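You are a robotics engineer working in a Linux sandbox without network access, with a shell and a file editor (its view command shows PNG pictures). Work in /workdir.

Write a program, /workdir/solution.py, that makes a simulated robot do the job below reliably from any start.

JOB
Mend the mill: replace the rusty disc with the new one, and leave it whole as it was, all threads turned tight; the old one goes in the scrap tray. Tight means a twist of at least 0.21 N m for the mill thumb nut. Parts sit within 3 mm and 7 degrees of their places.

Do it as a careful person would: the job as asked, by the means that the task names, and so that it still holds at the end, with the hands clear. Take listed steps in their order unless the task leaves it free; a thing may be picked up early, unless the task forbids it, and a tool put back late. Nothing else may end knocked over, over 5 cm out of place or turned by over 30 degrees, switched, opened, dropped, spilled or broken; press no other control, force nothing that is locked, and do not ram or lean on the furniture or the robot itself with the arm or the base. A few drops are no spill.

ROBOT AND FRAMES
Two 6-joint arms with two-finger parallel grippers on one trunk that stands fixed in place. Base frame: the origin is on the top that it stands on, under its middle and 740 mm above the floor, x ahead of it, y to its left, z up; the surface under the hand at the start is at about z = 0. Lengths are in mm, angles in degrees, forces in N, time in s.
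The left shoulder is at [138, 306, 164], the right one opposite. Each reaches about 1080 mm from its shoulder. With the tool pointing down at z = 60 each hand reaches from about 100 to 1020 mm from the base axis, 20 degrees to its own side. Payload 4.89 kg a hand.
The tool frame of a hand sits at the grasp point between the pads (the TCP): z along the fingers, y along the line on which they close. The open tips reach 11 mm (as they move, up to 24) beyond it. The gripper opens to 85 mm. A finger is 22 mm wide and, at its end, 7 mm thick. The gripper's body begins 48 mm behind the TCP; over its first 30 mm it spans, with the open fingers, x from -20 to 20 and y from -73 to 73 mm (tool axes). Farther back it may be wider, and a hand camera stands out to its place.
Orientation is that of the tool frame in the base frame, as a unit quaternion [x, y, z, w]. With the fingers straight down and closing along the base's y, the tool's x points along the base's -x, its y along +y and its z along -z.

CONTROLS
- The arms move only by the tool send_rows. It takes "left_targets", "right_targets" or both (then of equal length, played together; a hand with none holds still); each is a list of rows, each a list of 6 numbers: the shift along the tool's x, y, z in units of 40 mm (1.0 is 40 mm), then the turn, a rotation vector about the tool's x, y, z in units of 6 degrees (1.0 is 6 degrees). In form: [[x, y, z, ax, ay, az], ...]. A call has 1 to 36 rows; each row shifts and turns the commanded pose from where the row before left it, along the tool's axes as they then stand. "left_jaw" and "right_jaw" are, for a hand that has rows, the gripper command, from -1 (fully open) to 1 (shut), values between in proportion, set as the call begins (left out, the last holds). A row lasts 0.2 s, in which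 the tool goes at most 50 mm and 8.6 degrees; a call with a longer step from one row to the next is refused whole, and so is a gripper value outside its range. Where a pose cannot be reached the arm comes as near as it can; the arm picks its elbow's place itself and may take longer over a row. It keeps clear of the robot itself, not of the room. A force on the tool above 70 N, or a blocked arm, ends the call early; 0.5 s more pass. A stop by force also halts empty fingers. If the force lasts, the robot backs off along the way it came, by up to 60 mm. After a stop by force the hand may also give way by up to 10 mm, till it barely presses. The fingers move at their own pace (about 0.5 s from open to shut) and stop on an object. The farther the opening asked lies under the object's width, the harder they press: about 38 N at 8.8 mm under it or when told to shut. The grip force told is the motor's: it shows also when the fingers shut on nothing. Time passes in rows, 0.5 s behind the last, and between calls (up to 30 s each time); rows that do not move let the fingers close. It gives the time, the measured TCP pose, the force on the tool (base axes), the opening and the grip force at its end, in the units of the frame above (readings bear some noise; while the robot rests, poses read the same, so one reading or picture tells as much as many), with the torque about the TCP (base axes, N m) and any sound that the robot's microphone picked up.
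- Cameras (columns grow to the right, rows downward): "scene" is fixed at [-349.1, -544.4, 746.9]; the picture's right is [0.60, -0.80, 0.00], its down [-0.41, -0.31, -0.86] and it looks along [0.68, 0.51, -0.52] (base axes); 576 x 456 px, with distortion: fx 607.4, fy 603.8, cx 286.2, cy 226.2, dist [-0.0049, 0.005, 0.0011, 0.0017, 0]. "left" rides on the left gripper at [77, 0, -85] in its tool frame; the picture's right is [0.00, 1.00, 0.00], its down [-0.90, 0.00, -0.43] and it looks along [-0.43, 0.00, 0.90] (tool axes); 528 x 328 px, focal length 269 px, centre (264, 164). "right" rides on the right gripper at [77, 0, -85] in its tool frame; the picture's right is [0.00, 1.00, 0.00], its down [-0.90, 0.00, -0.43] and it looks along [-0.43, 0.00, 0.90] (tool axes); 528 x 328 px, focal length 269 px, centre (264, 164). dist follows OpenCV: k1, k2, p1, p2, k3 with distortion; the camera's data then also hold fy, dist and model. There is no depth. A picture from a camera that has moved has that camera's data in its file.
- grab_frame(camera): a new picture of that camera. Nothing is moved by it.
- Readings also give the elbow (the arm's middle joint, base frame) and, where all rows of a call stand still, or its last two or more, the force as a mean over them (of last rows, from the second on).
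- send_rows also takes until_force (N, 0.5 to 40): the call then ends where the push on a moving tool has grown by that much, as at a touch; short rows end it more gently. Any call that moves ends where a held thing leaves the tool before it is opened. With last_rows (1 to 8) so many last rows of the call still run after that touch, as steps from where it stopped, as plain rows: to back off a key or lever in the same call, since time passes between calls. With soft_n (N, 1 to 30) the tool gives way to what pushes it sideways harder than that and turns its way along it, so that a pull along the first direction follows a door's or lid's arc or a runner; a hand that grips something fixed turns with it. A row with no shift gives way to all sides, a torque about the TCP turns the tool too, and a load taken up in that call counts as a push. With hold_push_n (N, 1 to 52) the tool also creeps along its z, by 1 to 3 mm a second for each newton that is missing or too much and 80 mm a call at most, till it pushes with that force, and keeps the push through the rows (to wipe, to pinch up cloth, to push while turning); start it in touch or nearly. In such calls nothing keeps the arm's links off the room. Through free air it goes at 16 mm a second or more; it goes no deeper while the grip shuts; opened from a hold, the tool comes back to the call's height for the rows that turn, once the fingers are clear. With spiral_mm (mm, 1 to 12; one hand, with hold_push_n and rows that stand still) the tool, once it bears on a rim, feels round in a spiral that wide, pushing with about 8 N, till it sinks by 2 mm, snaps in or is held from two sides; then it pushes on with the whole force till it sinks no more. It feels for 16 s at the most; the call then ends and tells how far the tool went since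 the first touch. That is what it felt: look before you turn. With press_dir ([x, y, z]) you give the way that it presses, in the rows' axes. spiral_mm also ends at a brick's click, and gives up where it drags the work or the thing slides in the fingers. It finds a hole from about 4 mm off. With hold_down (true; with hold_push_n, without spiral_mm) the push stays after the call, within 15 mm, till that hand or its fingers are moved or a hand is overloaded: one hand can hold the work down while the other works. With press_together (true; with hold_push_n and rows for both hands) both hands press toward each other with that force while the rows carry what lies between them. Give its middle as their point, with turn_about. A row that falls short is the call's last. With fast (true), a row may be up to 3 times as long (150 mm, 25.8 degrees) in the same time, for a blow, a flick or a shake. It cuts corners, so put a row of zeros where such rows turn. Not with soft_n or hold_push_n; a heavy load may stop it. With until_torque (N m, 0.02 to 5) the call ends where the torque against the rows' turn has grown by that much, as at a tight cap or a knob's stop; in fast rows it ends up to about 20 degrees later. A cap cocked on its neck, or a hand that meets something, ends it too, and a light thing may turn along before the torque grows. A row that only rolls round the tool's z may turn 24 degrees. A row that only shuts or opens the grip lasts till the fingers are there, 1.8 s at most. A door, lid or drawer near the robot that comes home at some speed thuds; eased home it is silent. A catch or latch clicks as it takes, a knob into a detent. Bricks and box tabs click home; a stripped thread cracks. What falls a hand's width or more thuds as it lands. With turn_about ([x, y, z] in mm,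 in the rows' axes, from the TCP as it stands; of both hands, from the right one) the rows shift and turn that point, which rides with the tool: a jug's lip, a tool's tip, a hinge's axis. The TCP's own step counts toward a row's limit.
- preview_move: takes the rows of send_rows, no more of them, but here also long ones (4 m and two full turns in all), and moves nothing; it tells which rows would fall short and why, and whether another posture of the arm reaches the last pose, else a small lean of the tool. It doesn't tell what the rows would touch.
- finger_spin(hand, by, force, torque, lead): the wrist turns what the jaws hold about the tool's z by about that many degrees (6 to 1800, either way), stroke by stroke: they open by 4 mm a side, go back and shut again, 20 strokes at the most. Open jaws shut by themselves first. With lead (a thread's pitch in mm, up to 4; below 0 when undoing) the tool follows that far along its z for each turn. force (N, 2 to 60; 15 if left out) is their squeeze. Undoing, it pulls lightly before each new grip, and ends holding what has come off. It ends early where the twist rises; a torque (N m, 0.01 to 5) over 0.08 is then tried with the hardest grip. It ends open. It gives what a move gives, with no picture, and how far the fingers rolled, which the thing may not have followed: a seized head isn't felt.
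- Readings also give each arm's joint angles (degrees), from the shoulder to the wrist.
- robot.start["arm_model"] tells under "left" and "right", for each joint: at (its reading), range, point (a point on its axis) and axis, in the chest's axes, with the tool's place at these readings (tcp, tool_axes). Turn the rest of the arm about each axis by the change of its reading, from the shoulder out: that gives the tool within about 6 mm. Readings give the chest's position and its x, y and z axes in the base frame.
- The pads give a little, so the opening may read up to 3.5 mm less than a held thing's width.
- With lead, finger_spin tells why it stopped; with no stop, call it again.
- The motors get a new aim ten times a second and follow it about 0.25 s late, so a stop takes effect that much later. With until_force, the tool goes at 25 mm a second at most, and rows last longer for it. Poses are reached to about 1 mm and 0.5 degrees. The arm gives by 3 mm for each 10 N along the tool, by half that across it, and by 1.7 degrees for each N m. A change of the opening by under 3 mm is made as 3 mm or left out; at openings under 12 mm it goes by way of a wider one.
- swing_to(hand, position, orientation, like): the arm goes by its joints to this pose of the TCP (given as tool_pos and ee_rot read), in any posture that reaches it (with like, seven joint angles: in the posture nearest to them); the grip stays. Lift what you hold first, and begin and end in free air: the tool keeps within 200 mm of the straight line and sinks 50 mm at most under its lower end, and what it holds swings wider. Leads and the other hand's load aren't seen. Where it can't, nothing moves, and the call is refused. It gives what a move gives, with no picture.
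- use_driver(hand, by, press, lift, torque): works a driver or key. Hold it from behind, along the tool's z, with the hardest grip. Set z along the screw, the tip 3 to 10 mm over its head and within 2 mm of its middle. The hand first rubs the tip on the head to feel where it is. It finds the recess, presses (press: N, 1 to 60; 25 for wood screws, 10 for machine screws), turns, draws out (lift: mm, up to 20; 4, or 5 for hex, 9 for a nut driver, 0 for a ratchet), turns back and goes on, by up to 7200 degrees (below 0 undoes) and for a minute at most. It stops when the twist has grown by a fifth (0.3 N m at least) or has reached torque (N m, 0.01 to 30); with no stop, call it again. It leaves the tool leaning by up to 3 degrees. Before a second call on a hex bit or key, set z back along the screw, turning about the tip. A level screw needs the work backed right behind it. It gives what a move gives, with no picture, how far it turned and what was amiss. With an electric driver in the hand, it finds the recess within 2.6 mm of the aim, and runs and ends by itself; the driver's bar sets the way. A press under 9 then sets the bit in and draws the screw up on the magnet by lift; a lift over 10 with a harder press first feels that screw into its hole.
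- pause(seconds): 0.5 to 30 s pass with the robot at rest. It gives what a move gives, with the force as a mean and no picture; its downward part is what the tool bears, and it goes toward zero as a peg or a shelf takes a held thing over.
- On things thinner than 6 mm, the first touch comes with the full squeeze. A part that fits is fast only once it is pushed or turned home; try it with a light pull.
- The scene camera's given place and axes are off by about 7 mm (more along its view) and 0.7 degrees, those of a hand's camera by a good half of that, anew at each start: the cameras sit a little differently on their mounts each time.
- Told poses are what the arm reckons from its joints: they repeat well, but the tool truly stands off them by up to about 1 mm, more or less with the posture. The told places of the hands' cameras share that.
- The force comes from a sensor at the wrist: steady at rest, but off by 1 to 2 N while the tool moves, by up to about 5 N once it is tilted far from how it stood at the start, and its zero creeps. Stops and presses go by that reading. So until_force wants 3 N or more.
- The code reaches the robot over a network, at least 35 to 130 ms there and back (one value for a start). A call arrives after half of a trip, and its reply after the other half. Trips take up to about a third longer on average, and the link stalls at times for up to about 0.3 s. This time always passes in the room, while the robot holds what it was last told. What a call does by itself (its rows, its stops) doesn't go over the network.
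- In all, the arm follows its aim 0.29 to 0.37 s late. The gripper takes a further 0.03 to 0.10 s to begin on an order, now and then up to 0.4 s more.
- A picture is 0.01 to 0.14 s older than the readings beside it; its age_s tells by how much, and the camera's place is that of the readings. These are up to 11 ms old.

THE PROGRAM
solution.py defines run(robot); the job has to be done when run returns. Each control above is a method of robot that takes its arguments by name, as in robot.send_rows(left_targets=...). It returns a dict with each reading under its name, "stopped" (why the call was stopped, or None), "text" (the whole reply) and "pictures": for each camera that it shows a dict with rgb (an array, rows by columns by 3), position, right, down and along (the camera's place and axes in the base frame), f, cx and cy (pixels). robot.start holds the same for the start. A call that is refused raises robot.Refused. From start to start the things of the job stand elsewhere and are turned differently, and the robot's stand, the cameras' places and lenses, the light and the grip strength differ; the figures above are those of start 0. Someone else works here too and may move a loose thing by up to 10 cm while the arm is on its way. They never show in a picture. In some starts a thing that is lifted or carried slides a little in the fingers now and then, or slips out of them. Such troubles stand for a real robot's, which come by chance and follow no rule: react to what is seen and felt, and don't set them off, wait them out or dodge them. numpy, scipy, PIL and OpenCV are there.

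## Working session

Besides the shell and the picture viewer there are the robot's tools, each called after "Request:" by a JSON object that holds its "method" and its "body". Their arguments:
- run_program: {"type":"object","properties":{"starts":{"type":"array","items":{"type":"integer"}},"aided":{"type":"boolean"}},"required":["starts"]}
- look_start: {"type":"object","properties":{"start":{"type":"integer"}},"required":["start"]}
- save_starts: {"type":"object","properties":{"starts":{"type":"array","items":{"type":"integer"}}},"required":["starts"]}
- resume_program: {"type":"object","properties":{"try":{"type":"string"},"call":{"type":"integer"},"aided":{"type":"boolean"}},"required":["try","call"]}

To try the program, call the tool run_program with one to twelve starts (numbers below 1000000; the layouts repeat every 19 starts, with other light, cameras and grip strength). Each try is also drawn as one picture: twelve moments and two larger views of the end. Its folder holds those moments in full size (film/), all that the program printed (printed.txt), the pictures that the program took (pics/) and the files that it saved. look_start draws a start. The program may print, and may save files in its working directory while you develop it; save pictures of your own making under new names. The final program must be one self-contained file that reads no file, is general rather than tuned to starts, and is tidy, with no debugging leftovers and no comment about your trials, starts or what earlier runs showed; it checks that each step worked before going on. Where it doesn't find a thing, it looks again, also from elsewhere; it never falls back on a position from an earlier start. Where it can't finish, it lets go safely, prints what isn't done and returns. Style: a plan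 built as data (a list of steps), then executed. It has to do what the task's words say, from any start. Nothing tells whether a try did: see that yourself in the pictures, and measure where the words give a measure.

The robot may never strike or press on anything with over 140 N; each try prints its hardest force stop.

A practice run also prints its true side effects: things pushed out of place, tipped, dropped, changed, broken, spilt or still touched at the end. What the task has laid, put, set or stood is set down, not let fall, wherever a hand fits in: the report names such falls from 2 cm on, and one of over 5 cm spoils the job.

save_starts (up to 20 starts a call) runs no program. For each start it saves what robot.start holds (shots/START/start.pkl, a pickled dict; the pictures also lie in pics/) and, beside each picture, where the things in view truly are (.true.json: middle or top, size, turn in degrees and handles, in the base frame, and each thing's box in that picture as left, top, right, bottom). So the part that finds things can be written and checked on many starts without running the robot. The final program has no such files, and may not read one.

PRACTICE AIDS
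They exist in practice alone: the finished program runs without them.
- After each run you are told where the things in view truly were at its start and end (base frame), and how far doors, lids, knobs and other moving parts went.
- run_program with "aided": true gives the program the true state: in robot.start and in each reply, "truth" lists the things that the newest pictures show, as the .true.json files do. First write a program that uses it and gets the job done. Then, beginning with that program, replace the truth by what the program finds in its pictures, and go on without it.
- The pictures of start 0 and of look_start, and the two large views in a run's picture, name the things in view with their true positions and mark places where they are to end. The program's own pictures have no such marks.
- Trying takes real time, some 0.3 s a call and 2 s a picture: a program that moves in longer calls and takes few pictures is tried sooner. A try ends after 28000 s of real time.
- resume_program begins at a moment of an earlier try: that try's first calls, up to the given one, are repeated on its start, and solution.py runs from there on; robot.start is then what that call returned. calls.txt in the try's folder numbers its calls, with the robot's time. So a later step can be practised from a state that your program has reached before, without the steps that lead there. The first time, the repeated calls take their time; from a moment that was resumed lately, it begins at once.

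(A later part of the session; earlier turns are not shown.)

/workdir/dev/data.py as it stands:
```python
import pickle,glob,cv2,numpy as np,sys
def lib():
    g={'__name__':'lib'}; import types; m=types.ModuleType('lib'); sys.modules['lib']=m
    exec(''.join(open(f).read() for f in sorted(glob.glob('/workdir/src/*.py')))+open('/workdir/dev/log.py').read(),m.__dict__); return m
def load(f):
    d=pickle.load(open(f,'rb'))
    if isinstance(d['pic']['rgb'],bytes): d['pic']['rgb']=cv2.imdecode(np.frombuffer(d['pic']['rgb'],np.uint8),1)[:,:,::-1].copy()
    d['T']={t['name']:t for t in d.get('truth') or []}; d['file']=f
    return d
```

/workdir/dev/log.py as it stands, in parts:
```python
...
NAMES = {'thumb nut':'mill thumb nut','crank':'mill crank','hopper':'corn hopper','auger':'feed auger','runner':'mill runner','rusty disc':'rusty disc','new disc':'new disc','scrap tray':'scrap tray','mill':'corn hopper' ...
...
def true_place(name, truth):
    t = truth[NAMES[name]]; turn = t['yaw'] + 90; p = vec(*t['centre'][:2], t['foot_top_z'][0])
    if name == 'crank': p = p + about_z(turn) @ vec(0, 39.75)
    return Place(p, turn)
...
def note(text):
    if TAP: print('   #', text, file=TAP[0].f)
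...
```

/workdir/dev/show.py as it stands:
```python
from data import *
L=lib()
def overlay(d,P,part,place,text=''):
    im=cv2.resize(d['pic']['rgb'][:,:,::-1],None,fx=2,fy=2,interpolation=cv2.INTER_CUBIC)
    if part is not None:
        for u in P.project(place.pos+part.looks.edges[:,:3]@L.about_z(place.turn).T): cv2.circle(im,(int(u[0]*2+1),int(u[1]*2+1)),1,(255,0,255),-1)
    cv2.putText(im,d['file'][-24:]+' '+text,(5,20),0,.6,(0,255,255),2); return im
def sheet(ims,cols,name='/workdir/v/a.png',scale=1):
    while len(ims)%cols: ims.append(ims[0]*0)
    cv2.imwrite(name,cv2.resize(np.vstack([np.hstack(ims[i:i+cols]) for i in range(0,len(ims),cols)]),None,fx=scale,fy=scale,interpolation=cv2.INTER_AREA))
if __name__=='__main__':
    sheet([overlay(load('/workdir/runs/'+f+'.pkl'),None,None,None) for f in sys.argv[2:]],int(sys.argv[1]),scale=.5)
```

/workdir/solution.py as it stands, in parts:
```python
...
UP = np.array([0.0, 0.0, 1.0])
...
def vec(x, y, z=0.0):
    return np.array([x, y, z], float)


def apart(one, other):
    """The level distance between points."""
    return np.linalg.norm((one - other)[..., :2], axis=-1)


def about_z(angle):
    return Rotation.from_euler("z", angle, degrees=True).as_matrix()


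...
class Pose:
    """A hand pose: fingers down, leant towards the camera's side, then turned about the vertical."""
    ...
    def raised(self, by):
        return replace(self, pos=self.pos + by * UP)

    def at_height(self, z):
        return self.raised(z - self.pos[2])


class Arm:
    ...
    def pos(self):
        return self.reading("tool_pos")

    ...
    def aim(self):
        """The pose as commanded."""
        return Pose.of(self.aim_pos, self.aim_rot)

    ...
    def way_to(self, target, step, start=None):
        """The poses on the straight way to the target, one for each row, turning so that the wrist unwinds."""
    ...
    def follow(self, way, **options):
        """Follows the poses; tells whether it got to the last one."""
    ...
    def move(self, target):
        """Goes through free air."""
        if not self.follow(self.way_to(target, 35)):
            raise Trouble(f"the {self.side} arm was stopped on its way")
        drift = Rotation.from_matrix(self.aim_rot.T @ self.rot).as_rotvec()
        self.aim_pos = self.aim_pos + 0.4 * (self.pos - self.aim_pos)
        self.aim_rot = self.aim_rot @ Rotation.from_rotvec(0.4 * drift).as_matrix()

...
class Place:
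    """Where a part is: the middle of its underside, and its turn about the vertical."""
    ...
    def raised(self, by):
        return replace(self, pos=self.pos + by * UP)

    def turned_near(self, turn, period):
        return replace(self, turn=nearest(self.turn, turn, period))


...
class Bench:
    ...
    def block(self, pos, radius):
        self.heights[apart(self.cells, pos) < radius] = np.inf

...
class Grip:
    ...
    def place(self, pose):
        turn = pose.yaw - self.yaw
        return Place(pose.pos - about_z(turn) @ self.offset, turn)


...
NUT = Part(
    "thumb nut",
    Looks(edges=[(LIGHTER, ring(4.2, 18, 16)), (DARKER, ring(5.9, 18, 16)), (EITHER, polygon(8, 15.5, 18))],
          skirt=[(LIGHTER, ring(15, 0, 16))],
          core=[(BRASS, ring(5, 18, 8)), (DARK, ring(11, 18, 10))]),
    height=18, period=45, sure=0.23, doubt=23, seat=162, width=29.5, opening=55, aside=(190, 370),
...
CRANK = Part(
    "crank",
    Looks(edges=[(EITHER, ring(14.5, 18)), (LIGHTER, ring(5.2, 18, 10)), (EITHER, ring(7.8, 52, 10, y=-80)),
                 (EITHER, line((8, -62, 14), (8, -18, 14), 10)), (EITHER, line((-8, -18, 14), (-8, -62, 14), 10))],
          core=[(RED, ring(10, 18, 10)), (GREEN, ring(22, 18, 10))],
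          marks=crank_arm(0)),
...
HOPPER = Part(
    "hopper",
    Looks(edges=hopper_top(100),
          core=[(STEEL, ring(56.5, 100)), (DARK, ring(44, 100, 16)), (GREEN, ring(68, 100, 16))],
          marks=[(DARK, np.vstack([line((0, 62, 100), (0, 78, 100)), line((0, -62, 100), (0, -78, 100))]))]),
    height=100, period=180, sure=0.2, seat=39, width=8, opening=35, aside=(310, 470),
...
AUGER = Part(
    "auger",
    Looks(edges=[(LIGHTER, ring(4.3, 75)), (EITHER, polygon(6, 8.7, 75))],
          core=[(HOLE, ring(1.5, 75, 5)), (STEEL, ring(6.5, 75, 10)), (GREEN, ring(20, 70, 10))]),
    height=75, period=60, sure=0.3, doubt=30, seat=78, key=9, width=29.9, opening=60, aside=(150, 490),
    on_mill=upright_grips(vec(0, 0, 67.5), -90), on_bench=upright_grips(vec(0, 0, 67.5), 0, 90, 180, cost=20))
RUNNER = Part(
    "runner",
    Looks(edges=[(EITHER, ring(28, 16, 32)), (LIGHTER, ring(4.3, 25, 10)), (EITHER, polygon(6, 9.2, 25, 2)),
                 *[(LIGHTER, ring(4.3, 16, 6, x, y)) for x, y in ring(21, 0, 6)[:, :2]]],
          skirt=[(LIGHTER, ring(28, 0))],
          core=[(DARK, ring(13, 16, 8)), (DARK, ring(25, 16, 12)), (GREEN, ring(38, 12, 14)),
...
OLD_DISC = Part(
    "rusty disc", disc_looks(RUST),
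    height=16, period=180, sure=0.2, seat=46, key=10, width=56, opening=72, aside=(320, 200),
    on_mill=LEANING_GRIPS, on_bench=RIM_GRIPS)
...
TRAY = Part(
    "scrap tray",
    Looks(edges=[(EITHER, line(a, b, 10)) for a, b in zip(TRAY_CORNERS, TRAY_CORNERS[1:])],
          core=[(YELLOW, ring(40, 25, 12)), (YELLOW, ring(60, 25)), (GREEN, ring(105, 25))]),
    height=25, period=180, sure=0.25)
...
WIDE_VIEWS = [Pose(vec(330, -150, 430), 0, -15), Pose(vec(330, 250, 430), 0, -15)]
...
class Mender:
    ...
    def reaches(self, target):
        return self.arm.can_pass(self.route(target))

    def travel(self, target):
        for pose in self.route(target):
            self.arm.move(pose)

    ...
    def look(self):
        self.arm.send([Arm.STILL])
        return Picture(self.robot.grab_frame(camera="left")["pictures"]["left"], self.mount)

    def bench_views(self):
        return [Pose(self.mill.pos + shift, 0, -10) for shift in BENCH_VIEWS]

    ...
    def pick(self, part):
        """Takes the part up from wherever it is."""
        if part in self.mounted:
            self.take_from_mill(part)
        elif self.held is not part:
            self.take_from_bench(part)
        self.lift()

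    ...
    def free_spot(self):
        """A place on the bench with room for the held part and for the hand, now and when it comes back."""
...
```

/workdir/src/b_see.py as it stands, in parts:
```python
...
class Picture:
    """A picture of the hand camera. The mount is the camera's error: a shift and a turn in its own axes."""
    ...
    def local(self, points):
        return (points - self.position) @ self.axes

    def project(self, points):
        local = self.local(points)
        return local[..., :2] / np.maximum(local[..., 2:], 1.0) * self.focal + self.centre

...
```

```bash
cd /workdir && grep -B14 -A1 "TROUBLE the fingers" runs/020_start26/log.txt runs/020_start33/log.txt runs/020_start19/log.txt | cut -c14-230; grep -A12 "TROUBLE the fingers" runs/020_start26/log.txt runs/020_start33/log.txt runs/020_start19/log.txt | grep LOCATE | cut -c14-200; grep -B2 "TROUBLE the left arm was stopped" runs/020_start34/log.txt | cut -c1-330
```

```text
t26/log.txt-411 t634 move<travel<sightings [419.9, 39.9, 309.7] yaw 90.2 tilt 0.1 F [0.9, -0.1, -0.7] T -0.02 w 55.2  
t26/log.txt-412 t638 move<travel<sightings [609.4, 411.0, 314.5] yaw 67.6 tilt 0.3 F [1.0, -0.2, -0.4] T 0.0 w 55.2  
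t26/log.txt-414 PIC p040 ['sightings', 'take_from_bench'] 
t26/log.txt-   # LOCATE thumb nut q 0.45 at [610.3 410.3] 36 reach 150 known 0.6 -9.2 err [ 0.3 -0.7  0. ] -9.9 tilt 0
t26/log.txt-   # BEST_GRIP (67.5, 0.0)
t26/log.txt-416 t644 move<travel<inspect [609.6, 410.7, 310.8] yaw -67.2 tilt 0.1 F [1.0, -0.2, 0.2] T -0.01 w 55.2  
t26/log.txt-417 t646 move<travel<inspect [609.3, 410.7, 83.5] yaw -67.0 tilt 0.1 F [0.8, -0.7, 0.4] T -0.01 w 55.2  
t26/log.txt-419 PIC p041 ['inspect', 'take_from_bench'] 
t26/log.txt-   # LOCATE thumb nut q 0.59 at [609.8 411. ] 7 reach 30 known 0.4 6.4 err [-0.2 -0.   0. ] 5.8 tilt 0
t26/log.txt-420 t648 move<travel<shut_on [609.5, 410.8, 53.2] yaw -67.0 tilt 0.3 F [0.7, 0.2, 0.1] T -0.01 w 55.2  
t26/log.txt-421 t649 jaws<shut_on<take_from_bench [609.4, 410.8, 53.4] yaw -67.0 tilt 0.4 F [0.7, 0.1, 0.2] T 0.0 w 55.2  
t26/log.txt-422 t651 feel<shut_on<take_from_bench [609.4, 410.8, 25.7] yaw -67.0 tilt 0.4 F [0.5, 0.0, 0.0] T 0.01 w 55.2  
t26/log.txt-423 t652 move<settle<shut_on [609.5, 410.8, 25.8] yaw -67.0 tilt 0.4 F [0.6, -0.2, -0.2] T 0.0 w 55.2  
t26/log.txt-424 t654 jaws<shut_on<take_from_bench [609.5, 410.8, 25.7] yaw -67.0 tilt 0.0 F [0.4, -0.2, 0.1] T 0.0 w 0.0  
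t26/log.txt:   # TROUBLE the fingers did not get the thumb nut
t26/log.txt-425 t655 jaws<withdraw<recover [609.4, 410.8, 25.7] yaw -67.0 tilt 0.0 F [0.8, -0.1, -0.3] T 0.0 w 34.8  

t33/log.txt-   # STEP put on the runner
t33/log.txt-306 t495 move<travel<sightings [320.5, 144.1, 310.1] yaw -90.8 tilt 32.9 F [0.9, 1.7, -2.3] T -0.06 w 72.5  
t33/log.txt-307 t498 move<travel<sightings [541.1, 338.4, 314.7] yaw -90.7 tilt 0.4 F [0.0, 0.5, -0.4] T 0.0 w 72.5  
t33/log.txt-309 PIC p025 ['sightings', 'take_from_bench'] 
t33/log.txt-   # LOCATE runner q 0.49 at [542.  338.7] -1 reach 150 known 1.2 -0.2 err [1.  1.7 0. ] -0.8 tilt 0
t33/log.txt-   # BEST_GRIP (-90, 33)
t33/log.txt-312 t502 move<travel<inspect [540.6, 339.2, 89.7] yaw -90.2 tilt 0.3 F [-0.2, 0.7, 0.1] T 0.01 w 72.5  
t33/log.txt-314 PIC p026 ['inspect', 'take_from_bench'] 
t33/log.txt-   # LOCATE runner q 0.43 at [541.1 338.1] -0 reach 30 known 0.4 0.0 err [0.1 1.1 0. ] -0.5 tilt 0
t33/log.txt-315 t505 move<travel<shut_on [540.9, 343.8, 60.2] yaw -90.6 tilt 32.9 F [0.9, 1.9, -1.9] T -0.04 w 72.5  
t33/log.txt-316 t506 jaws<shut_on<take_from_bench [540.7, 343.8, 60.1] yaw -90.6 tilt 32.9 F [0.7, 1.3, -1.7] T -0.02 w 72.5  
t33/log.txt-317 t508 feel<shut_on<take_from_bench [540.9, 343.6, 24.8] yaw -90.6 tilt 32.9 F [0.8, 1.4, -1.8] T -0.03 w 72.5  
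t33/log.txt-318 t509 move<settle<shut_on [540.8, 343.6, 24.7] yaw -90.6 tilt 32.9 F [0.8, 1.9, -1.7] T -0.04 w 72.5  
t33/log.txt-319 t511 jaws<shut_on<take_from_bench [541.2, 344.0, 26.1] yaw -90.5 tilt 32.8 F [0.6, 3.2, 1.5] T -0.04 w 0.0  
t33/log.txt:   # TROUBLE the fingers did not get the runner
t33/log.txt-320 t513 jaws<withdraw<recover [541.1, 344.0, 26.1] yaw -90.5 tilt 32.8 F [0.9, 1.7, -2.0] T -0.05 w 34.7  

t19/log.txt-247 t408 move<travel<guesses [330.2, -149.5, 431.0] yaw 0.0 tilt 15.1 F [0.1, 0.7, 0.0] T 0.02 w 72.4  
t19/log.txt-249 PIC p017 ['guesses', 'sightings'] 
t19/log.txt-   # LOCATE new disc q 0.40 at [207.4 -24.4] 103 reach 450  err [0.4 0.6 0. ] -0.1 tilt 0
t19/log.txt-251 t413 move<travel<sightings [207.6, -24.0, 314.9] yaw -90.2 tilt 0.2 F [0.5, -0.1, 0.6] T 0.0 w 72.4  
t19/log.txt-253 PIC p018 ['sightings', 'take_from_bench'] 
t19/log.txt-   # LOCATE new disc q 0.58 at [206.2 -24.5] 103 reach 150  err [-0.8  0.5  0. ] -0.2 tilt 0
t19/log.txt-   # BEST_GRIP (90, 0)
t19/log.txt-255 t419 move<travel<inspect [206.2, -24.8, 310.5] yaw 12.6 tilt 0.1 F [0.5, -0.2, 0.7] T 0.02 w 72.4  
t19/log.txt-256 t421 move<travel<inspect [206.3, -24.7, 81.9] yaw 12.6 tilt 0.2 F [-0.1, -0.2, 0.5] T 0.01 w 72.4  
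t19/log.txt-258 PIC p019 ['inspect', 'take_from_bench'] 
t19/log.txt-   # LOCATE new disc q 0.49 at [205.3 -24.7] 102 reach 30  err [-1.7  0.3  0. ] -0.5 tilt 0
t19/log.txt-259 t423 move<travel<shut_on [205.4, -24.8, 51.3] yaw 12.6 tilt 0.0 F [-0.2, -0.2, 0.9] T 0.01 w 72.4  
t19/log.txt-260 t424 jaws<shut_on<take_from_bench [205.4, -24.9, 51.5] yaw 12.6 tilt 0.2 F [0.2, -0.3, 0.9] T 0.01 w 72.4  
t19/log.txt-261 t427 feel<shut_on<take_from_bench [205.5, -25.1, 30.6] yaw 12.6 tilt 0.5 F [0.2, 0.5, 2.3] T 0.03 w 72.4 stopped in row 8 : FORCE; the commanded pose now lies on the row's line, as far along as the too
t19/log.txt:   # TROUBLE the fingers met something on the way to the new disc
t19/log.txt-262 t428 jaws<withdraw<recover [205.4, -25.1, 30.5] yaw 12.6 tilt 0.4 F [-0.2, -0.2, 0.4] T 0.01 w 85.1  
t26/log.txt-   # LOCATE thumb nut q 0.17 at [584.9 331.5] 24 reach 150 known 82.9 -21.3 err [-1.1 -0.5  0. ] -21.0 tilt 0
t26/log.txt-   # LOCATE thumb nut q 0.08 at [493.7   3. ] 34 reach 450 known 423.8 -11.6 err [ -92.3 -329.     0. ] -11.2 tilt 0
t26/log.txt-   # LOCATE thumb nut q 0.27 at [584.3 331.8] 44 reach 450 known 82.8 -1.5 err [-1.7 -0.2  0. ] -1.1 tilt 0
t33/log.txt-   # LOCATE runner q 0.30 at [557.1 400.6] 1 reach 150 known 64.2 1.5 err [1.1 0.6 0. ] 0.0 tilt 0
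t33/log.txt-   # LOCATE runner q 0.43 at [556.1 400.6] 1 reach 30 known 64.0 1.8 err [0.1 0.6 0. ] 0.2 tilt 0
t19/log.txt-   # LOCATE new disc q 0.58 at [245.6 -57.2] 100 reach 150 known 51.8 -2.2 err [-1.4 -0.2  0. ] -0.8 tilt 0
t19/log.txt-   # LOCATE new disc q 0.49 at [245.4 -57.1] 100 reach 30 known 51.7 -2.4 err [-1.6 -0.1  0. ] -0.9 tilt 0
296 t440 jaws<shut_on<take_from_bench [236.1, -227.4, 24.2] yaw -100.7 tilt 20.0 F [-0.3, 0.9, -0.7] T -0.03 w 55.9  
297 t442 move<lift<pick [237.4, -226.2, 262.8] yaw -100.7 tilt 20.0 F [-0.8, 0.3, -5.2] T -0.06 w 55.6  {'left hand out of reach, approached as far as the arm can': 'row 8 (row 8: the arm would meet the other arm; short by 20.0 mm and 0.0 degrees)'}
   # TROUBLE the left arm was stopped on its way
--
323 t480 jaws<shut_on<take_from_bench [235.8, -229.8, 24.4] yaw -107.4 tilt 19.7 F [-0.7, 0.0, -0.5] T -0.07 w 55.9  
324 t483 move<lift<pick [235.5, -230.4, 256.5] yaw -107.4 tilt 19.7 F [-0.5, 1.4, -4.6] T -0.06 w 55.9  {'left hand out of reach, approached as far as the arm can': 'row 8 (row 8: the arm would meet the other arm; short by 25.0 mm and 0.0 degrees)'}
   # TROUBLE the left arm was stopped on its way
```

```bash
cd /workdir && cp -r src old/src_v2 && cat > dev/exp_drop.py <<'E'


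# ---- experiment: how do the parts land
def truth_of(m, part):
    return m.robot.seen.get(NAMES[part.name])
def xdrop(m, part):
    rng = m.rng; arm = m.arm
    for k in range(3):
        m.pick(part)
        spot = m.free_spot(); h = float(rng.choice([50, 110, 200]))
        over_mill = k == 0 and part is m.victim
        if over_mill:
            spot = Place(m.mill.pos + about_z(rng.uniform(0, 360)) @ vec(rng.uniform(0, 30), 0), m.grip.place(arm.pose).turn); h = 198
        pose = m.grip.pose(spot).raised(h)
        d = about_z(rng.uniform(0, 360)) @ vec(1, 0) * (0 if over_mill else 1)
        m.travel(replace(pose, pos=pose.pos - 30 * d))
        arm.least_width = 0
        way = arm.way_to(replace(pose, pos=pose.pos + 30 * d + 30 * UP), 20)
        arm.follow(way, left_jaw=1 - 2 * min(85, part.width + 8) / 85)
        m.held = None
        arm.move(arm.aim.at_height(320))
        t = None
        for view in [Pose(vec(*spot.pos[:2], 330), -90)] + m.bench_views() + WIDE_VIEWS:
            if not m.reaches(view): continue
            m.travel(view); m.look(); t = truth_of(m, part)
            if t: break
        note('DROP %s h %d mill %s from %s -> %s' % (part.name, h, over_mill, np.round(spot.pos[:2]), t))
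        if not t: return
        c = vec(*t['centre'][:2])
        if t['tilt'] < 3 and t['foot_top_z'][0] < 3:
            m.lying[part] = true_place(part.name, m.robot.seen).turned_near(0, part.period)
            if apart(c, m.mill.pos) < 110 or c[0] > m.mill.pos[0] + 350: return
            continue
        m.bench.block(c, part.looks.radius + 30)
        for z, sh in ((315, 0), (315, 60), (200, 0), (430, 120)):
            view = Pose(c + z * UP + about_z(rng.uniform(0, 360)) @ vec(sh, 0), float(rng.choice([-90, 0, 90, -45])))
            if view.pos[0] > m.mill.pos[0] + 320: view.pos[0] = m.mill.pos[0] + 320
            if z < 300 and (apart(c, m.mill.pos) < 130 or c[1] < m.mill.pos[1]): continue
            if m.reaches(view): m.travel(view); m.look()
        if apart(c, m.mill.pos) < 70: raise SystemExit
        return
def xinit(m):
    m.rng = np.random.default_rng(int(m.robot.start['pictures']['left']['rgb'].sum()))
    m.victim = [None, None, NUT, CRANK][m.rng.integers(4)]
    TRAY_KEEP = m.lying[TRAY]
    globals()['NUT'].__dict__['aside'] = (230, 330); HOPPER.__dict__['aside'] = (230, 520)
ATTEMPTS = 2
PLAN = PLAN[:5] + [('x', xinit)] + [('drop ' + p.name, xdrop, p) for p in (NUT, CRANK, HOPPER, AUGER, RUNNER, OLD_DISC)]
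_run2 = run
def run(robot):
    try: _run2(robot)
    except SystemExit: pass
E
cat src/*.py dev/log.py dev/exp_drop.py > solution.py; python -c "import solution; print([p[0] for p in solution.PLAN])"
```

```text
['move the right arm out of the way', 'find the mill', 'look over the bench', 'choose how to hold the parts', 'undo the thumb nut', 'x', 'drop thumb nut', 'drop crank', 'drop hopper', 'drop auger', 'drop runner', 'drop rusty disc']
```

Request:
{"method": "run_program", "body": {"starts": [38,39,40,43,44,45,46,47,48,49,50,55], "aided": true}}

```text
start 38: the program ran to its end; ended at 518 s after 383 calls; force stops 0; side effects: cm disc rusty was dropped, not set down; picture: runs/021_start38/film.png
truly, at the start (base frame, mm): new disc middle [207.0, -25.0, 8.0], turned -167.0 degrees; mill runner middle [320.0, 90.0, 74.0], turned -90.0 degrees; feed auger middle [320.0, 90.0, 115.0], turned -90.0 degrees; corn hopper middle [320.0, 90.0, 89.0], turned -90.0 degrees; mill crank middle [320.0, 50.0, 170.0], turned -90.0 degrees; mill thumb nut middle [320.0, 90.0, 171.0], turned -90.0 degrees; scrap tray middle [380.0, 390.0, 13.0], turned -90.0 degrees; corn mill leaflet middle [507.0, -264.0, 133.0], turned -102.0 degrees
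truly, at the end (base frame, mm): 
Could not drop rusty disc: the part slipped out of the fingers.
The mill is mended.

start 39: the program ran to its end; ended at 208 s after 153 calls; force stops 0; side effects: none; picture: runs/021_start39/film.png
truly, at the start (base frame, mm): new disc middle [244.0, -193.0, 8.0], turned -52.0 degrees; mill runner middle [270.0, 40.0, 74.0], turned -90.0 degrees; feed auger middle [270.0, 40.0, 115.0], turned -90.0 degrees; corn hopper middle [270.0, 40.0, 89.0], turned -90.0 degrees; mill crank middle [270.0, 0.0, 170.0], turned -90.0 degrees; mill thumb nut middle [270.0, 40.0, 171.0], turned -90.0 degrees; scrap top [330.0, 340.0, 4.0], turned -90.0 degrees; corn mill leaflet middle [551.0, -181.0, 133.0], turned -96.0 degrees; scrap tray middle [330.0, 340.0, 13.0], turned -90.0 degrees
truly, at the end (base frame, mm): new disc middle [244.0, -193.0, 8.0], turned -52.0 degrees; mill runner middle [270.0, 40.0, 74.0], turned -90.0 degrees; feed auger middle [270.0, 40.0, 115.0], turned -90.0 degrees; corn hopper middle [270.0, 40.0, 89.0], turned -90.0 degrees; mill crank middle [270.0, -1.0, 168.0], turned -90.0 degrees; mill thumb nut middle [279.0, 68.0, 116.0], turned 174.0 degrees; scrap top [330.0, 340.0, 4.0], turned -90.0 degrees; corn mill leaflet middle [551.0, -181.0, 133.0], turned -96.0 degrees

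start 40: the program ran to its end; ended at 375 s after 280 calls; force stops 0; side effects: none; picture: runs/021_start40/film.png
truly, at the start (base frame, mm): new disc middle [271.0, -240.0, 8.0], turned -38.0 degrees; mill runner middle [270.0, -110.0, 74.0], turned -90.0 degrees; feed auger middle [270.0, -110.0, 115.0], turned -90.0 degrees; corn hopper middle [270.0, -110.0, 89.0], turned -90.0 degrees; mill crank middle [270.0, -150.0, 170.0], turned -90.0 degrees; mill thumb nut middle [270.0, -110.0, 171.0], turned -90.0 degrees; scrap top [330.0, 190.0, 4.0], turned -90.0 degrees; corn mill leaflet middle [484.0, -380.0, 133.0], turned -91.0 degrees
truly, at the end (base frame, mm): new disc middle [271.0, -240.0, 8.0], turned -38.0 degrees; mill runner middle [270.0, -110.0, 74.0], turned -90.0 degrees; feed auger middle [270.0, -110.0, 115.0], turned -90.0 degrees; corn hopper middle [270.0, -110.0, 89.0], turned -90.0 degrees; mill crank middle [446.0, 72.0, 13.0], turned -93.0 degrees; mill thumb nut middle [542.0, 146.0, 9.0], turned -134.0 degrees; scrap top [330.0, 190.0, 4.0], turned -90.0 degrees; scrap tray middle [330.0, 190.0, 13.0], turned -90.0 degrees
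Could not drop crank: the part slipped out of the fingers.
Could not drop crank: the crank is not to be found within reach.
Not done: drop crank; drop hopper; drop auger; drop runner; drop rusty disc.

start 43: the program ran to its end; ended at 252 s after 176 calls; force stops 0; side effects: none; picture: runs/021_start43/film.png
truly, at the start (base frame, mm): new disc middle [365.0, -89.0, 8.0], turned -68.0 degrees; mill runner middle [370.0, 140.0, 74.0], turned -90.0 degrees; feed auger middle [370.0, 140.0, 115.0], turned -90.0 degrees; corn hopper middle [370.0, 140.0, 89.0], turned -90.0 degrees; mill crank middle [370.0, 100.0, 170.0], turned -90.0 degrees; mill thumb nut middle [370.0, 140.0, 171.0], turned -90.0 degrees; scrap top [430.0, 440.0, 4.0], turned -90.0 degrees; corn mill leaflet middle [630.0, -87.0, 133.0], turned -77.0 degrees; scrap tray middle [430.0, 440.0, 13.0], turned -90.0 degrees
truly, at the end (base frame, mm): new disc middle [365.0, -89.0, 8.0], turned -68.0 degrees; mill runner middle [370.0, 140.0, 74.0], turned -90.0 degrees; feed auger middle [370.0, 140.0, 115.0], turned -91.0 degrees; corn hopper middle [370.0, 140.0, 89.0], turned -90.0 degrees; mill crank middle [483.0, -21.0, 13.0], turned 147.0 degrees; mill thumb nut middle [734.0, 340.0, 9.0], turned 91.0 degrees; scrap top [430.0, 440.0, 4.0], turned -90.0 degrees; corn mill leaflet middle [631.0, -87.0, 133.0], turned -77.0 degrees; scrap tray middle [430.0, 440.0, 13.0], turned -90.0 degrees
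Could not drop crank: the part slipped out of the fingers.
Could not drop crank: the crank is not on the mill.
Not done: drop crank; drop hopper; drop auger; drop runner; drop rusty disc.

start 44: the program ran to its end; ended at 661 s after 437 calls; force stops 0; side effects: cm disc rusty was dropped, not set down; picture: runs/021_start44/film.png
truly, at the start (base frame, mm): new disc middle [243.0, -197.0, 8.0], turned 133.0 degrees; mill runner middle [370.0, -110.0, 74.0], turned -90.0 degrees; feed auger middle [370.0, -110.0, 115.0], turned -90.0 degrees; corn hopper middle [370.0, -110.0, 89.0], turned -90.0 degrees; mill crank middle [370.0, -150.0, 170.0], turned -90.0 degrees; mill thumb nut middle [370.0, -110.0, 171.0], turned -90.0 degrees; scrap top [430.0, 190.0, 4.0], turned -90.0 degrees; corn mill leaflet middle [656.0, -369.0, 133.0], turned -83.0 degrees; scrap tray middle [430.0, 190.0, 13.0], turned -90.0 degrees
truly, at the end (base frame, mm): new disc middle [243.0, -197.0, 8.0], turned 133.0 degrees; mill runner middle [550.0, 100.0, 13.0], turned -89.0 degrees; corn hopper middle [567.0, 372.0, 50.0], turned -90.0 degrees; mill crank middle [393.0, -335.0, 13.0], turned 66.0 degrees; mill thumb nut middle [716.0, 6.0, 14.0], turned 142.0 degrees; rusty disc middle [726.0, 99.0, 8.0], turned -86.0 degrees; scrap top [428.0, 190.0, 4.0], turned -89.0 degrees; scrap tray middle [428.0, 190.0, 13.0], turned -89.0 degrees
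The mill is mended.

start 45: the program ran to its end; ended at 708 s after 485 calls; force stops 0; side effects: cm disc rusty was dropped, not set down; cm runner was dropped, not set down; cm crank was dropped, not set down; cm hopper was dropped, not set down; picture: runs/021_start45/film.png
truly, at the start (base frame, mm): new disc middle [261.0, -34.0, 8.0], turned -80.0 degrees; mill runner middle [420.0, 40.0, 74.0], turned -90.0 degrees; feed auger middle [420.0, 40.0, 115.0], turned -90.0 degrees; corn hopper middle [420.0, 40.0, 89.0], turned -90.0 degrees; mill crank middle [420.0, 0.0, 170.0], turned -90.0 degrees; mill thumb nut middle [420.0, 40.0, 171.0], turned -90.0 degrees; scrap top [480.0, 340.0, 4.0], turned -90.0 degrees; scrap tray middle [480.0, 340.0, 13.0], turned -90.0 degrees
truly, at the end (base frame, mm): new disc middle [261.0, -34.0, 8.0], turned -80.0 degrees; mill runner middle [654.0, 205.0, 13.0], turned 90.0 degrees; feed auger middle [471.0, 538.0, 14.0], turned -75.0 degrees; corn hopper middle [586.0, 688.0, 40.0], turned 162.0 degrees; mill crank middle [587.0, 256.0, 13.0], turned -122.0 degrees; mill thumb nut middle [581.0, 366.0, 14.0], turned -30.0 degrees; rusty disc middle [783.0, 270.0, 8.0], turned -87.0 degrees; scrap top [480.0, 339.0, 4.0], turned -90.0 degrees; scrap tray middle [480.0, 339.0, 13.0], turned -90.0 degrees
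The mill is mended.

start 46: the program ran to its end; ended at 713 s after 480 calls; force stops 1, the hardest at 119 N; side effects: cm disc rusty was dropped, not set down; cm hopper was dropped, not set down; cm runner was dropped, not set down; picture: runs/021_start46/film.png
truly, at the start (base frame, mm): new disc middle [197.0, -206.0, 8.0], turned 87.0 degrees; mill runner middle [370.0, -110.0, 74.0], turned -90.0 degrees; feed auger middle [370.0, -110.0, 115.0], turned -90.0 degrees; corn hopper middle [370.0, -110.0, 89.0], turned -90.0 degrees; mill crank middle [370.0, -150.0, 170.0], turned -90.0 degrees; mill thumb nut middle [370.0, -110.0, 171.0], turned -90.0 degrees; scrap top [430.0, 190.0, 4.0], turned -90.0 degrees; corn mill leaflet middle [577.0, -401.0, 133.0], turned -88.0 degrees; scrap tray middle [430.0, 190.0, 13.0], turned -90.0 degrees
truly, at the end (base frame, mm): new disc middle [197.0, -206.0, 8.0], turned 87.0 degrees; mill runner middle [571.0, 83.0, 13.0], turned -90.0 degrees; feed auger middle [541.0, 383.0, 14.0], turned -85.0 degrees; corn hopper middle [521.0, 541.0, 41.0], turned -176.0 degrees; mill crank middle [498.0, 37.0, 26.0], turned -97.0 degrees; rusty disc middle [744.0, 41.0, 8.0], turned 109.0 degrees
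Could not drop runner: the part slipped out of the fingers.
Could not drop rusty disc: the left arm was stopped on its way.
Could not drop rusty disc: the left arm was stopped on its way.
Not done: drop rusty disc.

start 47: the program ran to its end; ended at 192 s after 145 calls; force stops 0; side effects: none; picture: runs/021_start47/film.png
truly, at the start (base frame, mm): new disc middle [190.0, -150.0, 8.0], turned -103.0 degrees; mill runner middle [420.0, 40.0, 74.0], turned -90.0 degrees; feed auger middle [420.0, 40.0, 115.0], turned -90.0 degrees; corn hopper middle [420.0, 40.0, 89.0], turned -90.0 degrees; mill crank middle [420.0, 0.0, 170.0], turned -90.0 degrees; mill thumb nut middle [420.0, 40.0, 171.0], turned -90.0 degrees; scrap top [480.0, 340.0, 4.0], turned -90.0 degrees; corn mill leaflet middle [603.0, -275.0, 133.0], turned -85.0 degrees; scrap tray middle [480.0, 340.0, 13.0], turned -90.0 degrees
truly, at the end (base frame, mm): new disc middle [190.0, -150.0, 8.0], turned -103.0 degrees; mill runner middle [420.0, 40.0, 74.0], turned -90.0 degrees; feed auger middle [420.0, 40.0, 115.0], turned -91.0 degrees; corn hopper middle [420.0, 40.0, 89.0], turned -90.0 degrees; mill crank middle [420.0, -1.0, 168.0], turned -90.0 degrees; mill thumb nut middle [444.0, 26.0, 117.0], turned -45.0 degrees; scrap top [480.0, 340.0, 4.0], turned -90.0 degrees

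start 48: the program ran to its end; ended at 203 s after 143 calls; force stops 0; side effects: none; picture: runs/021_start48/film.png
truly, at the start (base frame, mm): new disc middle [287.0, 13.0, 8.0], turned 142.0 degrees; mill runner middle [420.0, 90.0, 74.0], turned -90.0 degrees; feed auger middle [420.0, 90.0, 115.0], turned -90.0 degrees; corn hopper middle [420.0, 90.0, 89.0], turned -90.0 degrees; mill crank middle [420.0, 50.0, 170.0], turned -90.0 degrees; mill thumb nut middle [420.0, 90.0, 171.0], turned -90.0 degrees; scrap top [480.0, 390.0, 4.0], turned -90.0 degrees; corn mill leaflet middle [702.0, -56.0, 133.0], turned -91.0 degrees; scrap tray middle [480.0, 390.0, 13.0], turned -90.0 degrees
truly, at the end (base frame, mm): new disc middle [287.0, 13.0, 8.0], turned 142.0 degrees; mill runner middle [420.0, 90.0, 74.0], turned -90.0 degrees; feed auger middle [420.0, 90.0, 115.0], turned -90.0 degrees; corn hopper middle [420.0, 90.0, 89.0], turned -90.0 degrees; mill crank middle [420.0, 49.0, 168.0], turned -90.0 degrees; mill thumb nut middle [410.0, 114.0, 106.0], turned -135.0 degrees; scrap top [480.0, 390.0, 4.0], turned -90.0 degrees

start 49: the program ran to its end; ended at 642 s after 468 calls; force stops 0; side effects: cm disc rusty was dropped, not set down; cm crank was dropped, not set down; cm auger was dropped, not set down; cm runner was dropped, not set down; picture: runs/021_start49/film.png
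truly, at the start (base frame, mm): new disc middle [200.0, 37.0, 8.0], turned 35.0 degrees; mill runner middle [420.0, 40.0, 74.0], turned -90.0 degrees; feed auger middle [420.0, 40.0, 115.0], turned -90.0 degrees; corn hopper middle [420.0, 40.0, 89.0], turned -90.0 degrees; mill crank middle [420.0, 0.0, 170.0], turned -90.0 degrees; mill thumb nut middle [420.0, 40.0, 171.0], turned -90.0 degrees; scrap top [480.0, 340.0, 4.0], turned -90.0 degrees; corn mill leaflet middle [594.0, -211.0, 133.0], turned -91.0 degrees; scrap tray middle [480.0, 340.0, 13.0], turned -90.0 degrees
truly, at the end (base frame, mm): new disc middle [200.0, 37.0, 8.0], turned 35.0 degrees; mill runner middle [673.0, 229.0, 13.0], turned -89.0 degrees; corn hopper middle [602.0, 616.0, 52.0], turned -159.0 degrees; mill crank middle [605.0, 261.0, 13.0], turned -89.0 degrees; mill thumb nut middle [559.0, 356.0, 14.0], turned -89.0 degrees; rusty disc middle [768.0, 226.0, 8.0], turned -110.0 degrees; scrap top [480.0, 340.0, 4.0], turned -90.0 degrees; scrap tray middle [480.0, 340.0, 13.0], turned -90.0 degrees
Could not drop rusty disc: the fingers met something on the way to the rusty disc.
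Could not drop rusty disc: the fingers met something on the way to the rusty disc.
Not done: drop rusty disc.

start 50: the program ran to its end; ended at 197 s after 144 calls; force stops 0; side effects: none; picture: runs/021_start50/film.png
truly, at the start (base frame, mm): new disc middle [196.0, -306.0, 8.0], turned -128.0 degrees; mill runner middle [420.0, -60.0, 74.0], turned -90.0 degrees; feed auger middle [420.0, -60.0, 115.0], turned -90.0 degrees; corn hopper middle [420.0, -60.0, 89.0], turned -90.0 degrees; mill crank middle [420.0, -100.0, 170.0], turned -90.0 degrees; mill thumb nut middle [420.0, -60.0, 171.0], turned -90.0 degrees; scrap top [480.0, 240.0, 4.0], turned -90.0 degrees; corn mill leaflet middle [596.0, -394.0, 133.0], turned -104.0 degrees; scrap tray middle [480.0, 240.0, 13.0], turned -90.0 degrees
truly, at the end (base frame, mm): new disc middle [196.0, -306.0, 8.0], turned -128.0 degrees; mill runner middle [420.0, -60.0, 74.0], turned -90.0 degrees; feed auger middle [420.0, -60.0, 115.0], turned -90.0 degrees; corn hopper middle [420.0, -59.0, 89.0], turned -90.0 degrees; mill crank middle [420.0, -101.0, 168.0], turned -90.0 degrees; mill thumb nut middle [407.0, -38.0, 105.0], turned -115.0 degrees

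start 55: the program ran to its end; ended at 648 s after 422 calls; force stops 0; side effects: cm disc rusty was dropped, not set down; cm auger was dropped, not set down; cm crank was dropped, not set down; cm hopper was dropped, not set down; cm runner was dropped, not set down; picture: runs/021_start55/film.png
truly, at the start (base frame, mm): new disc middle [337.0, -46.0, 8.0], turned 37.0 degrees; mill runner middle [420.0, 90.0, 74.0], turned -90.0 degrees; feed auger middle [420.0, 90.0, 115.0], turned -90.0 degrees; corn hopper middle [420.0, 90.0, 89.0], turned -90.0 degrees; mill crank middle [420.0, 50.0, 170.0], turned -90.0 degrees; mill thumb nut middle [420.0, 90.0, 171.0], turned -90.0 degrees; scrap top [480.0, 390.0, 4.0], turned -90.0 degrees; scrap tray middle [480.0, 390.0, 13.0], turned -90.0 degrees; corn mill leaflet middle [717.0, -231.0, 133.0], turned -93.0 degrees
truly, at the end (base frame, mm): 
The mill is mended.
```

```bash
cd /workdir && python - <<'E'
import re,glob,numpy as np
rows=[]
for f in sorted(glob.glob('runs/021_*/log.txt')):
    for l in open(f):
        m=re.search(r'DROP (.*) h (\d+) mill (\w+) from \[(.*?)\] -> (.*)',l)
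        if m:
            t=eval(m[5]); fr=np.array(m[4].split(),float)
            rows.append((m[1],m[3],int(m[2]),f[9:16],t and t['tilt'],t and t['centre'][2],t and t['foot_top_z'],t and round(np.linalg.norm(np.array(t['centre'][:2])-fr))))
for r in sorted(rows,key=lambda r:r[:3]): print(*r)
E
grep -B2 "TROUBLE the part slipped" runs/021*/log.txt | grep "left the tool" | cut -c6-200;  grep -B4 "passed its limit" runs/021*/log.txt | cut -c6-250
```

```text
auger False 50 start45 0 38.0 [0.0, 75.0] 4
auger False 50 start45 91 14.0 [-6.0, 34.0] 126
auger False 50 start49 0 38.0 [0.0, 75.0] 30
auger False 110 start38 None None None None
auger False 110 start44 91 14.0 [-6.0, 34.0] 65
auger False 110 start45 0 38.0 [0.0, 75.0] 29
auger False 110 start46 91 14.0 [-6.0, 34.0] 84
auger False 110 start49 91 14.0 [-6.0, 34.0] 27
auger False 200 start49 0 38.0 [0.0, 75.0] 29
auger False 200 start55 0 38.0 [0.0, 75.0] 30
auger False 200 start55 91 14.0 [-6.0, 34.0] 77
crank False 50 start40 0 26.0 [0.0, 52.0] 20
crank False 50 start46 0 26.0 [0.0, 52.0] 39
crank False 50 start46 0 26.0 [0.0, 52.0] 36
crank False 110 start46 0 26.0 [0.0, 52.0] 11
crank False 200 start38 None None None None
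crank False 200 start45 90 13.0 [-3.0, 29.0] 81
crank False 200 start49 90 13.0 [-3.0, 29.0] 91
crank False 200 start55 90 27.0 [1.0, 54.0] 112
crank True 198 start44 90 13.0 [-3.0, 29.0] 213
hopper False 50 start44 0 50.0 [0.0, 100.0] 39
hopper False 50 start44 0 50.0 [0.0, 100.0] 37
hopper False 50 start44 0 50.0 [0.0, 100.0] 24
hopper False 50 start49 0 50.0 [0.0, 100.0] 42
hopper False 110 start49 81 52.0 [-52.0, 156.0] 98
hopper False 200 start38 None None None None
hopper False 200 start45 102 40.0 [-67.0, 147.0] 170
hopper False 200 start46 108 41.0 [-43.0, 126.0] 184
hopper False 200 start55 120 45.0 [-54.0, 144.0] 170
runner False 50 start38 None None None None
runner False 50 start44 0 13.0 [0.0, 25.0] 30
runner False 50 start44 0 13.0 [0.0, 25.0] 33
runner False 50 start45 0 13.0 [0.0, 25.0] 31
runner False 50 start45 0 13.0 [0.0, 25.0] 30
runner False 50 start46 0 13.0 [0.0, 25.0] 34
runner False 50 start49 0 13.0 [0.0, 25.0] 3
runner False 50 start55 0 13.0 [0.0, 25.0] 29
runner False 110 start44 0 13.0 [0.0, 25.0] 32
runner False 110 start46 0 13.0 [0.0, 25.0] 30
runner False 110 start46 0 13.0 [0.0, 25.0] 20
runner False 110 start49 0 13.0 [0.0, 25.0] 33
runner False 110 start55 0 13.0 [0.0, 25.0] 8
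runner False 200 start45 0 13.0 [0.0, 25.0] 30
runner False 200 start46 0 13.0 [0.0, 25.0] 12
runner False 200 start46 0 13.0 [0.0, 25.0] 29
runner False 200 start49 0 13.0 [0.0, 25.0] 27
runner False 200 start55 0 13.0 [0.0, 25.0] 33
rusty disc False 50 start45 0 8.0 [0.0, 16.0] 31
rusty disc False 110 start38 None None None None
rusty disc False 110 start44 0 8.0 [0.0, 16.0] 36
rusty disc False 110 start45 0 8.0 [0.0, 16.0] 45
rusty disc False 200 start44 0 8.0 [0.0, 16.0] 43
rusty disc False 200 start45 0 8.0 [0.0, 16.0] 22
rusty disc False 200 start49 0 8.0 [0.0, 16.0] 24
rusty disc False 200 start55 None None None None
thumb nut False 50 start38 0 9.0 [0.0, 18.0] 31
thumb nut False 50 start38 None None None None
thumb nut False 50 start40 0 9.0 [0.0, 18.0] 29
thumb nut False 50 start45 0 9.0 [0.0, 18.0] 30
thumb nut False 50 start46 180 9.0 [0.0, 18.0] 89
thumb nut False 50 start55 0 9.0 [0.0, 18.0] 31
thumb nut False 110 start40 0 9.0 [0.0, 18.0] 24
thumb nut False 110 start44 0 9.0 [0.0, 18.0] 29
thumb nut False 110 start44 0 9.0 [0.0, 18.0] 84
thumb nut False 110 start45 0 9.0 [0.0, 18.0] 29
thumb nut False 110 start45 90 14.0 [-6.0, 35.0] 69
thumb nut False 110 start49 90 14.0 [-6.0, 35.0] 92
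thumb nut False 110 start55 0 9.0 [0.0, 18.0] 28
thumb nut False 200 start40 180 9.0 [0.0, 18.0] 85
thumb nut False 200 start43 180 9.0 [0.0, 18.0] 187
thumb nut False 200 start44 90 14.0 [-6.0, 35.0] 250
thumb nut False 200 start49 0 9.0 [0.0, 18.0] 30
thumb nut False 200 start55 0 9.0 [0.0, 18.0] 32
thumb nut True 198 start39 78 116.0 [98.0, 134.0] 15
thumb nut True 198 start47 164 117.0 [102.0, 131.0] 25
thumb nut True 198 start48 125 106.0 [83.0, 129.0] 2
thumb nut True 198 start50 125 105.0 [82.0, 128.0] 14
021_start38/log.txt-341 t461 feel<lift<pick [320.1, 95.6, 162.1] yaw -90.2 tilt 32.9 F [0.4, -0.1, -1.1] T -0.09 w 7.9 stopped in row 19 : the held thing left the tool 
021_start40/log.txt-229 t312 move<lift<pick [401.7, 101.4, 179.3] yaw 86.6 tilt 0.4 F [-0.8, 0.4, -0.5] T -0.01 w 0.0 stopped in row 5 : the held thing left the tool 
021_start43/log.txt-163 t234 feel<lift<pick [370.0, 140.7, 217.3] yaw 89.8 tilt 0.3 F [0.0, 0.2, -0.1] T -0.02 w 0.0 stopped in row 10 : the held thing left the tool 
021_start46/log.txt-350 t536 move<lift<pick [609.5, 113.0, 158.9] yaw -91.2 tilt 32.9 F [0.7, 0.4, -0.3] T -0.17 w 0.0 stopped in row 5 : the held thing left the tool 
021_start46/log.txt-436 t644 jaws<shut_on<take_from_mill [369.6, -105.1, 70.8] yaw -90.8 tilt 33.0 F [0.3, 0.5, 0.6] T -0.14 w 56.1  
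021_start46/log.txt-437 t650 feel<lift<pick [369.4, -104.7, 215.8] yaw -90.8 tilt 32.9 F [0.6, 0.0, -2.7] T -0.16 w 56.1  
021_start46/log.txt-438 t652 move<lift<pick [368.3, -104.3, 314.3] yaw -90.8 tilt 32.9 F [0.1, -0.1, -3.0] T -0.12 w 56.1  
021_start46/log.txt-   # FREE_SPOT (array([400., 120.]), -1)
021_start46/log.txt:440 t656 move<travel<xdrop [781.7, 15.4, 315.8] yaw -90.2 tilt 33.1 F [-4.6, -1.1, -3.1] T 0.07 w 56.1 stopped in row 13 : the force on the tool passed its limit at 119 N (the readings are from after the stop) {'stops so far'
```

```bash
cd /workdir && cat > dev/fallen.py <<'E'
from show import *
name=sys.argv[1]; maxd=float(sys.argv[2]); ims=[]; R=float(sys.argv[3]) if len(sys.argv)>3 else 80
for f in sorted(glob.glob('/workdir/runs/02[01]*/p*.pkl')):
    d=load(f); t=d['T'].get(L.NAMES[name])
    if not t or t['tilt']<8 or d['held']==name: continue
    P=L.Picture(d['pic'],d['mount']); c=np.array(t['centre']); dist=P.local(c)[2]
    u=P.project(c)
    if dist>maxd or not(20<u[0]<508 and 20<u[1]<308): continue
    if f[-20:-9] in [k[-20:-9] for k,_ in ims[-int(sys.argv[4]) if len(sys.argv)>4 else -2:][:1]] and len(ims)>=(int(sys.argv[4]) if len(sys.argv)>4 else 2): continue
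    s=256/(2*R*P.focal/dist); M=np.array([[s,0,128-s*u[0]],[0,s,128-s*u[1]]])
    im=cv2.warpAffine(d['pic']['rgb'][:,:,::-1],M,(256,256),flags=cv2.INTER_CUBIC)
    cv2.putText(im,'%s t%d y%d d%d'%(f[-11:-4],t['tilt'],t['yaw'],dist),(3,14),0,.45,(0,255,255),1); ims.append((f,im))
sheet([i for _,i in ims][:25],5); print(len(ims))
E
cd dev; python fallen.py crank 460 80; cp ../v/a.png ../v/f_crank.png;  python fallen.py hopper 460 110; cp ../v/a.png ../v/f_hopper.png; python fallen.py auger 460 60; cp ../v/a.png ../v/f_auger.png; python fallen.py "thumb nut" 460 35; cp ../v/a.png ../v/f_nut.png
```

```text
11
8
12
20
```

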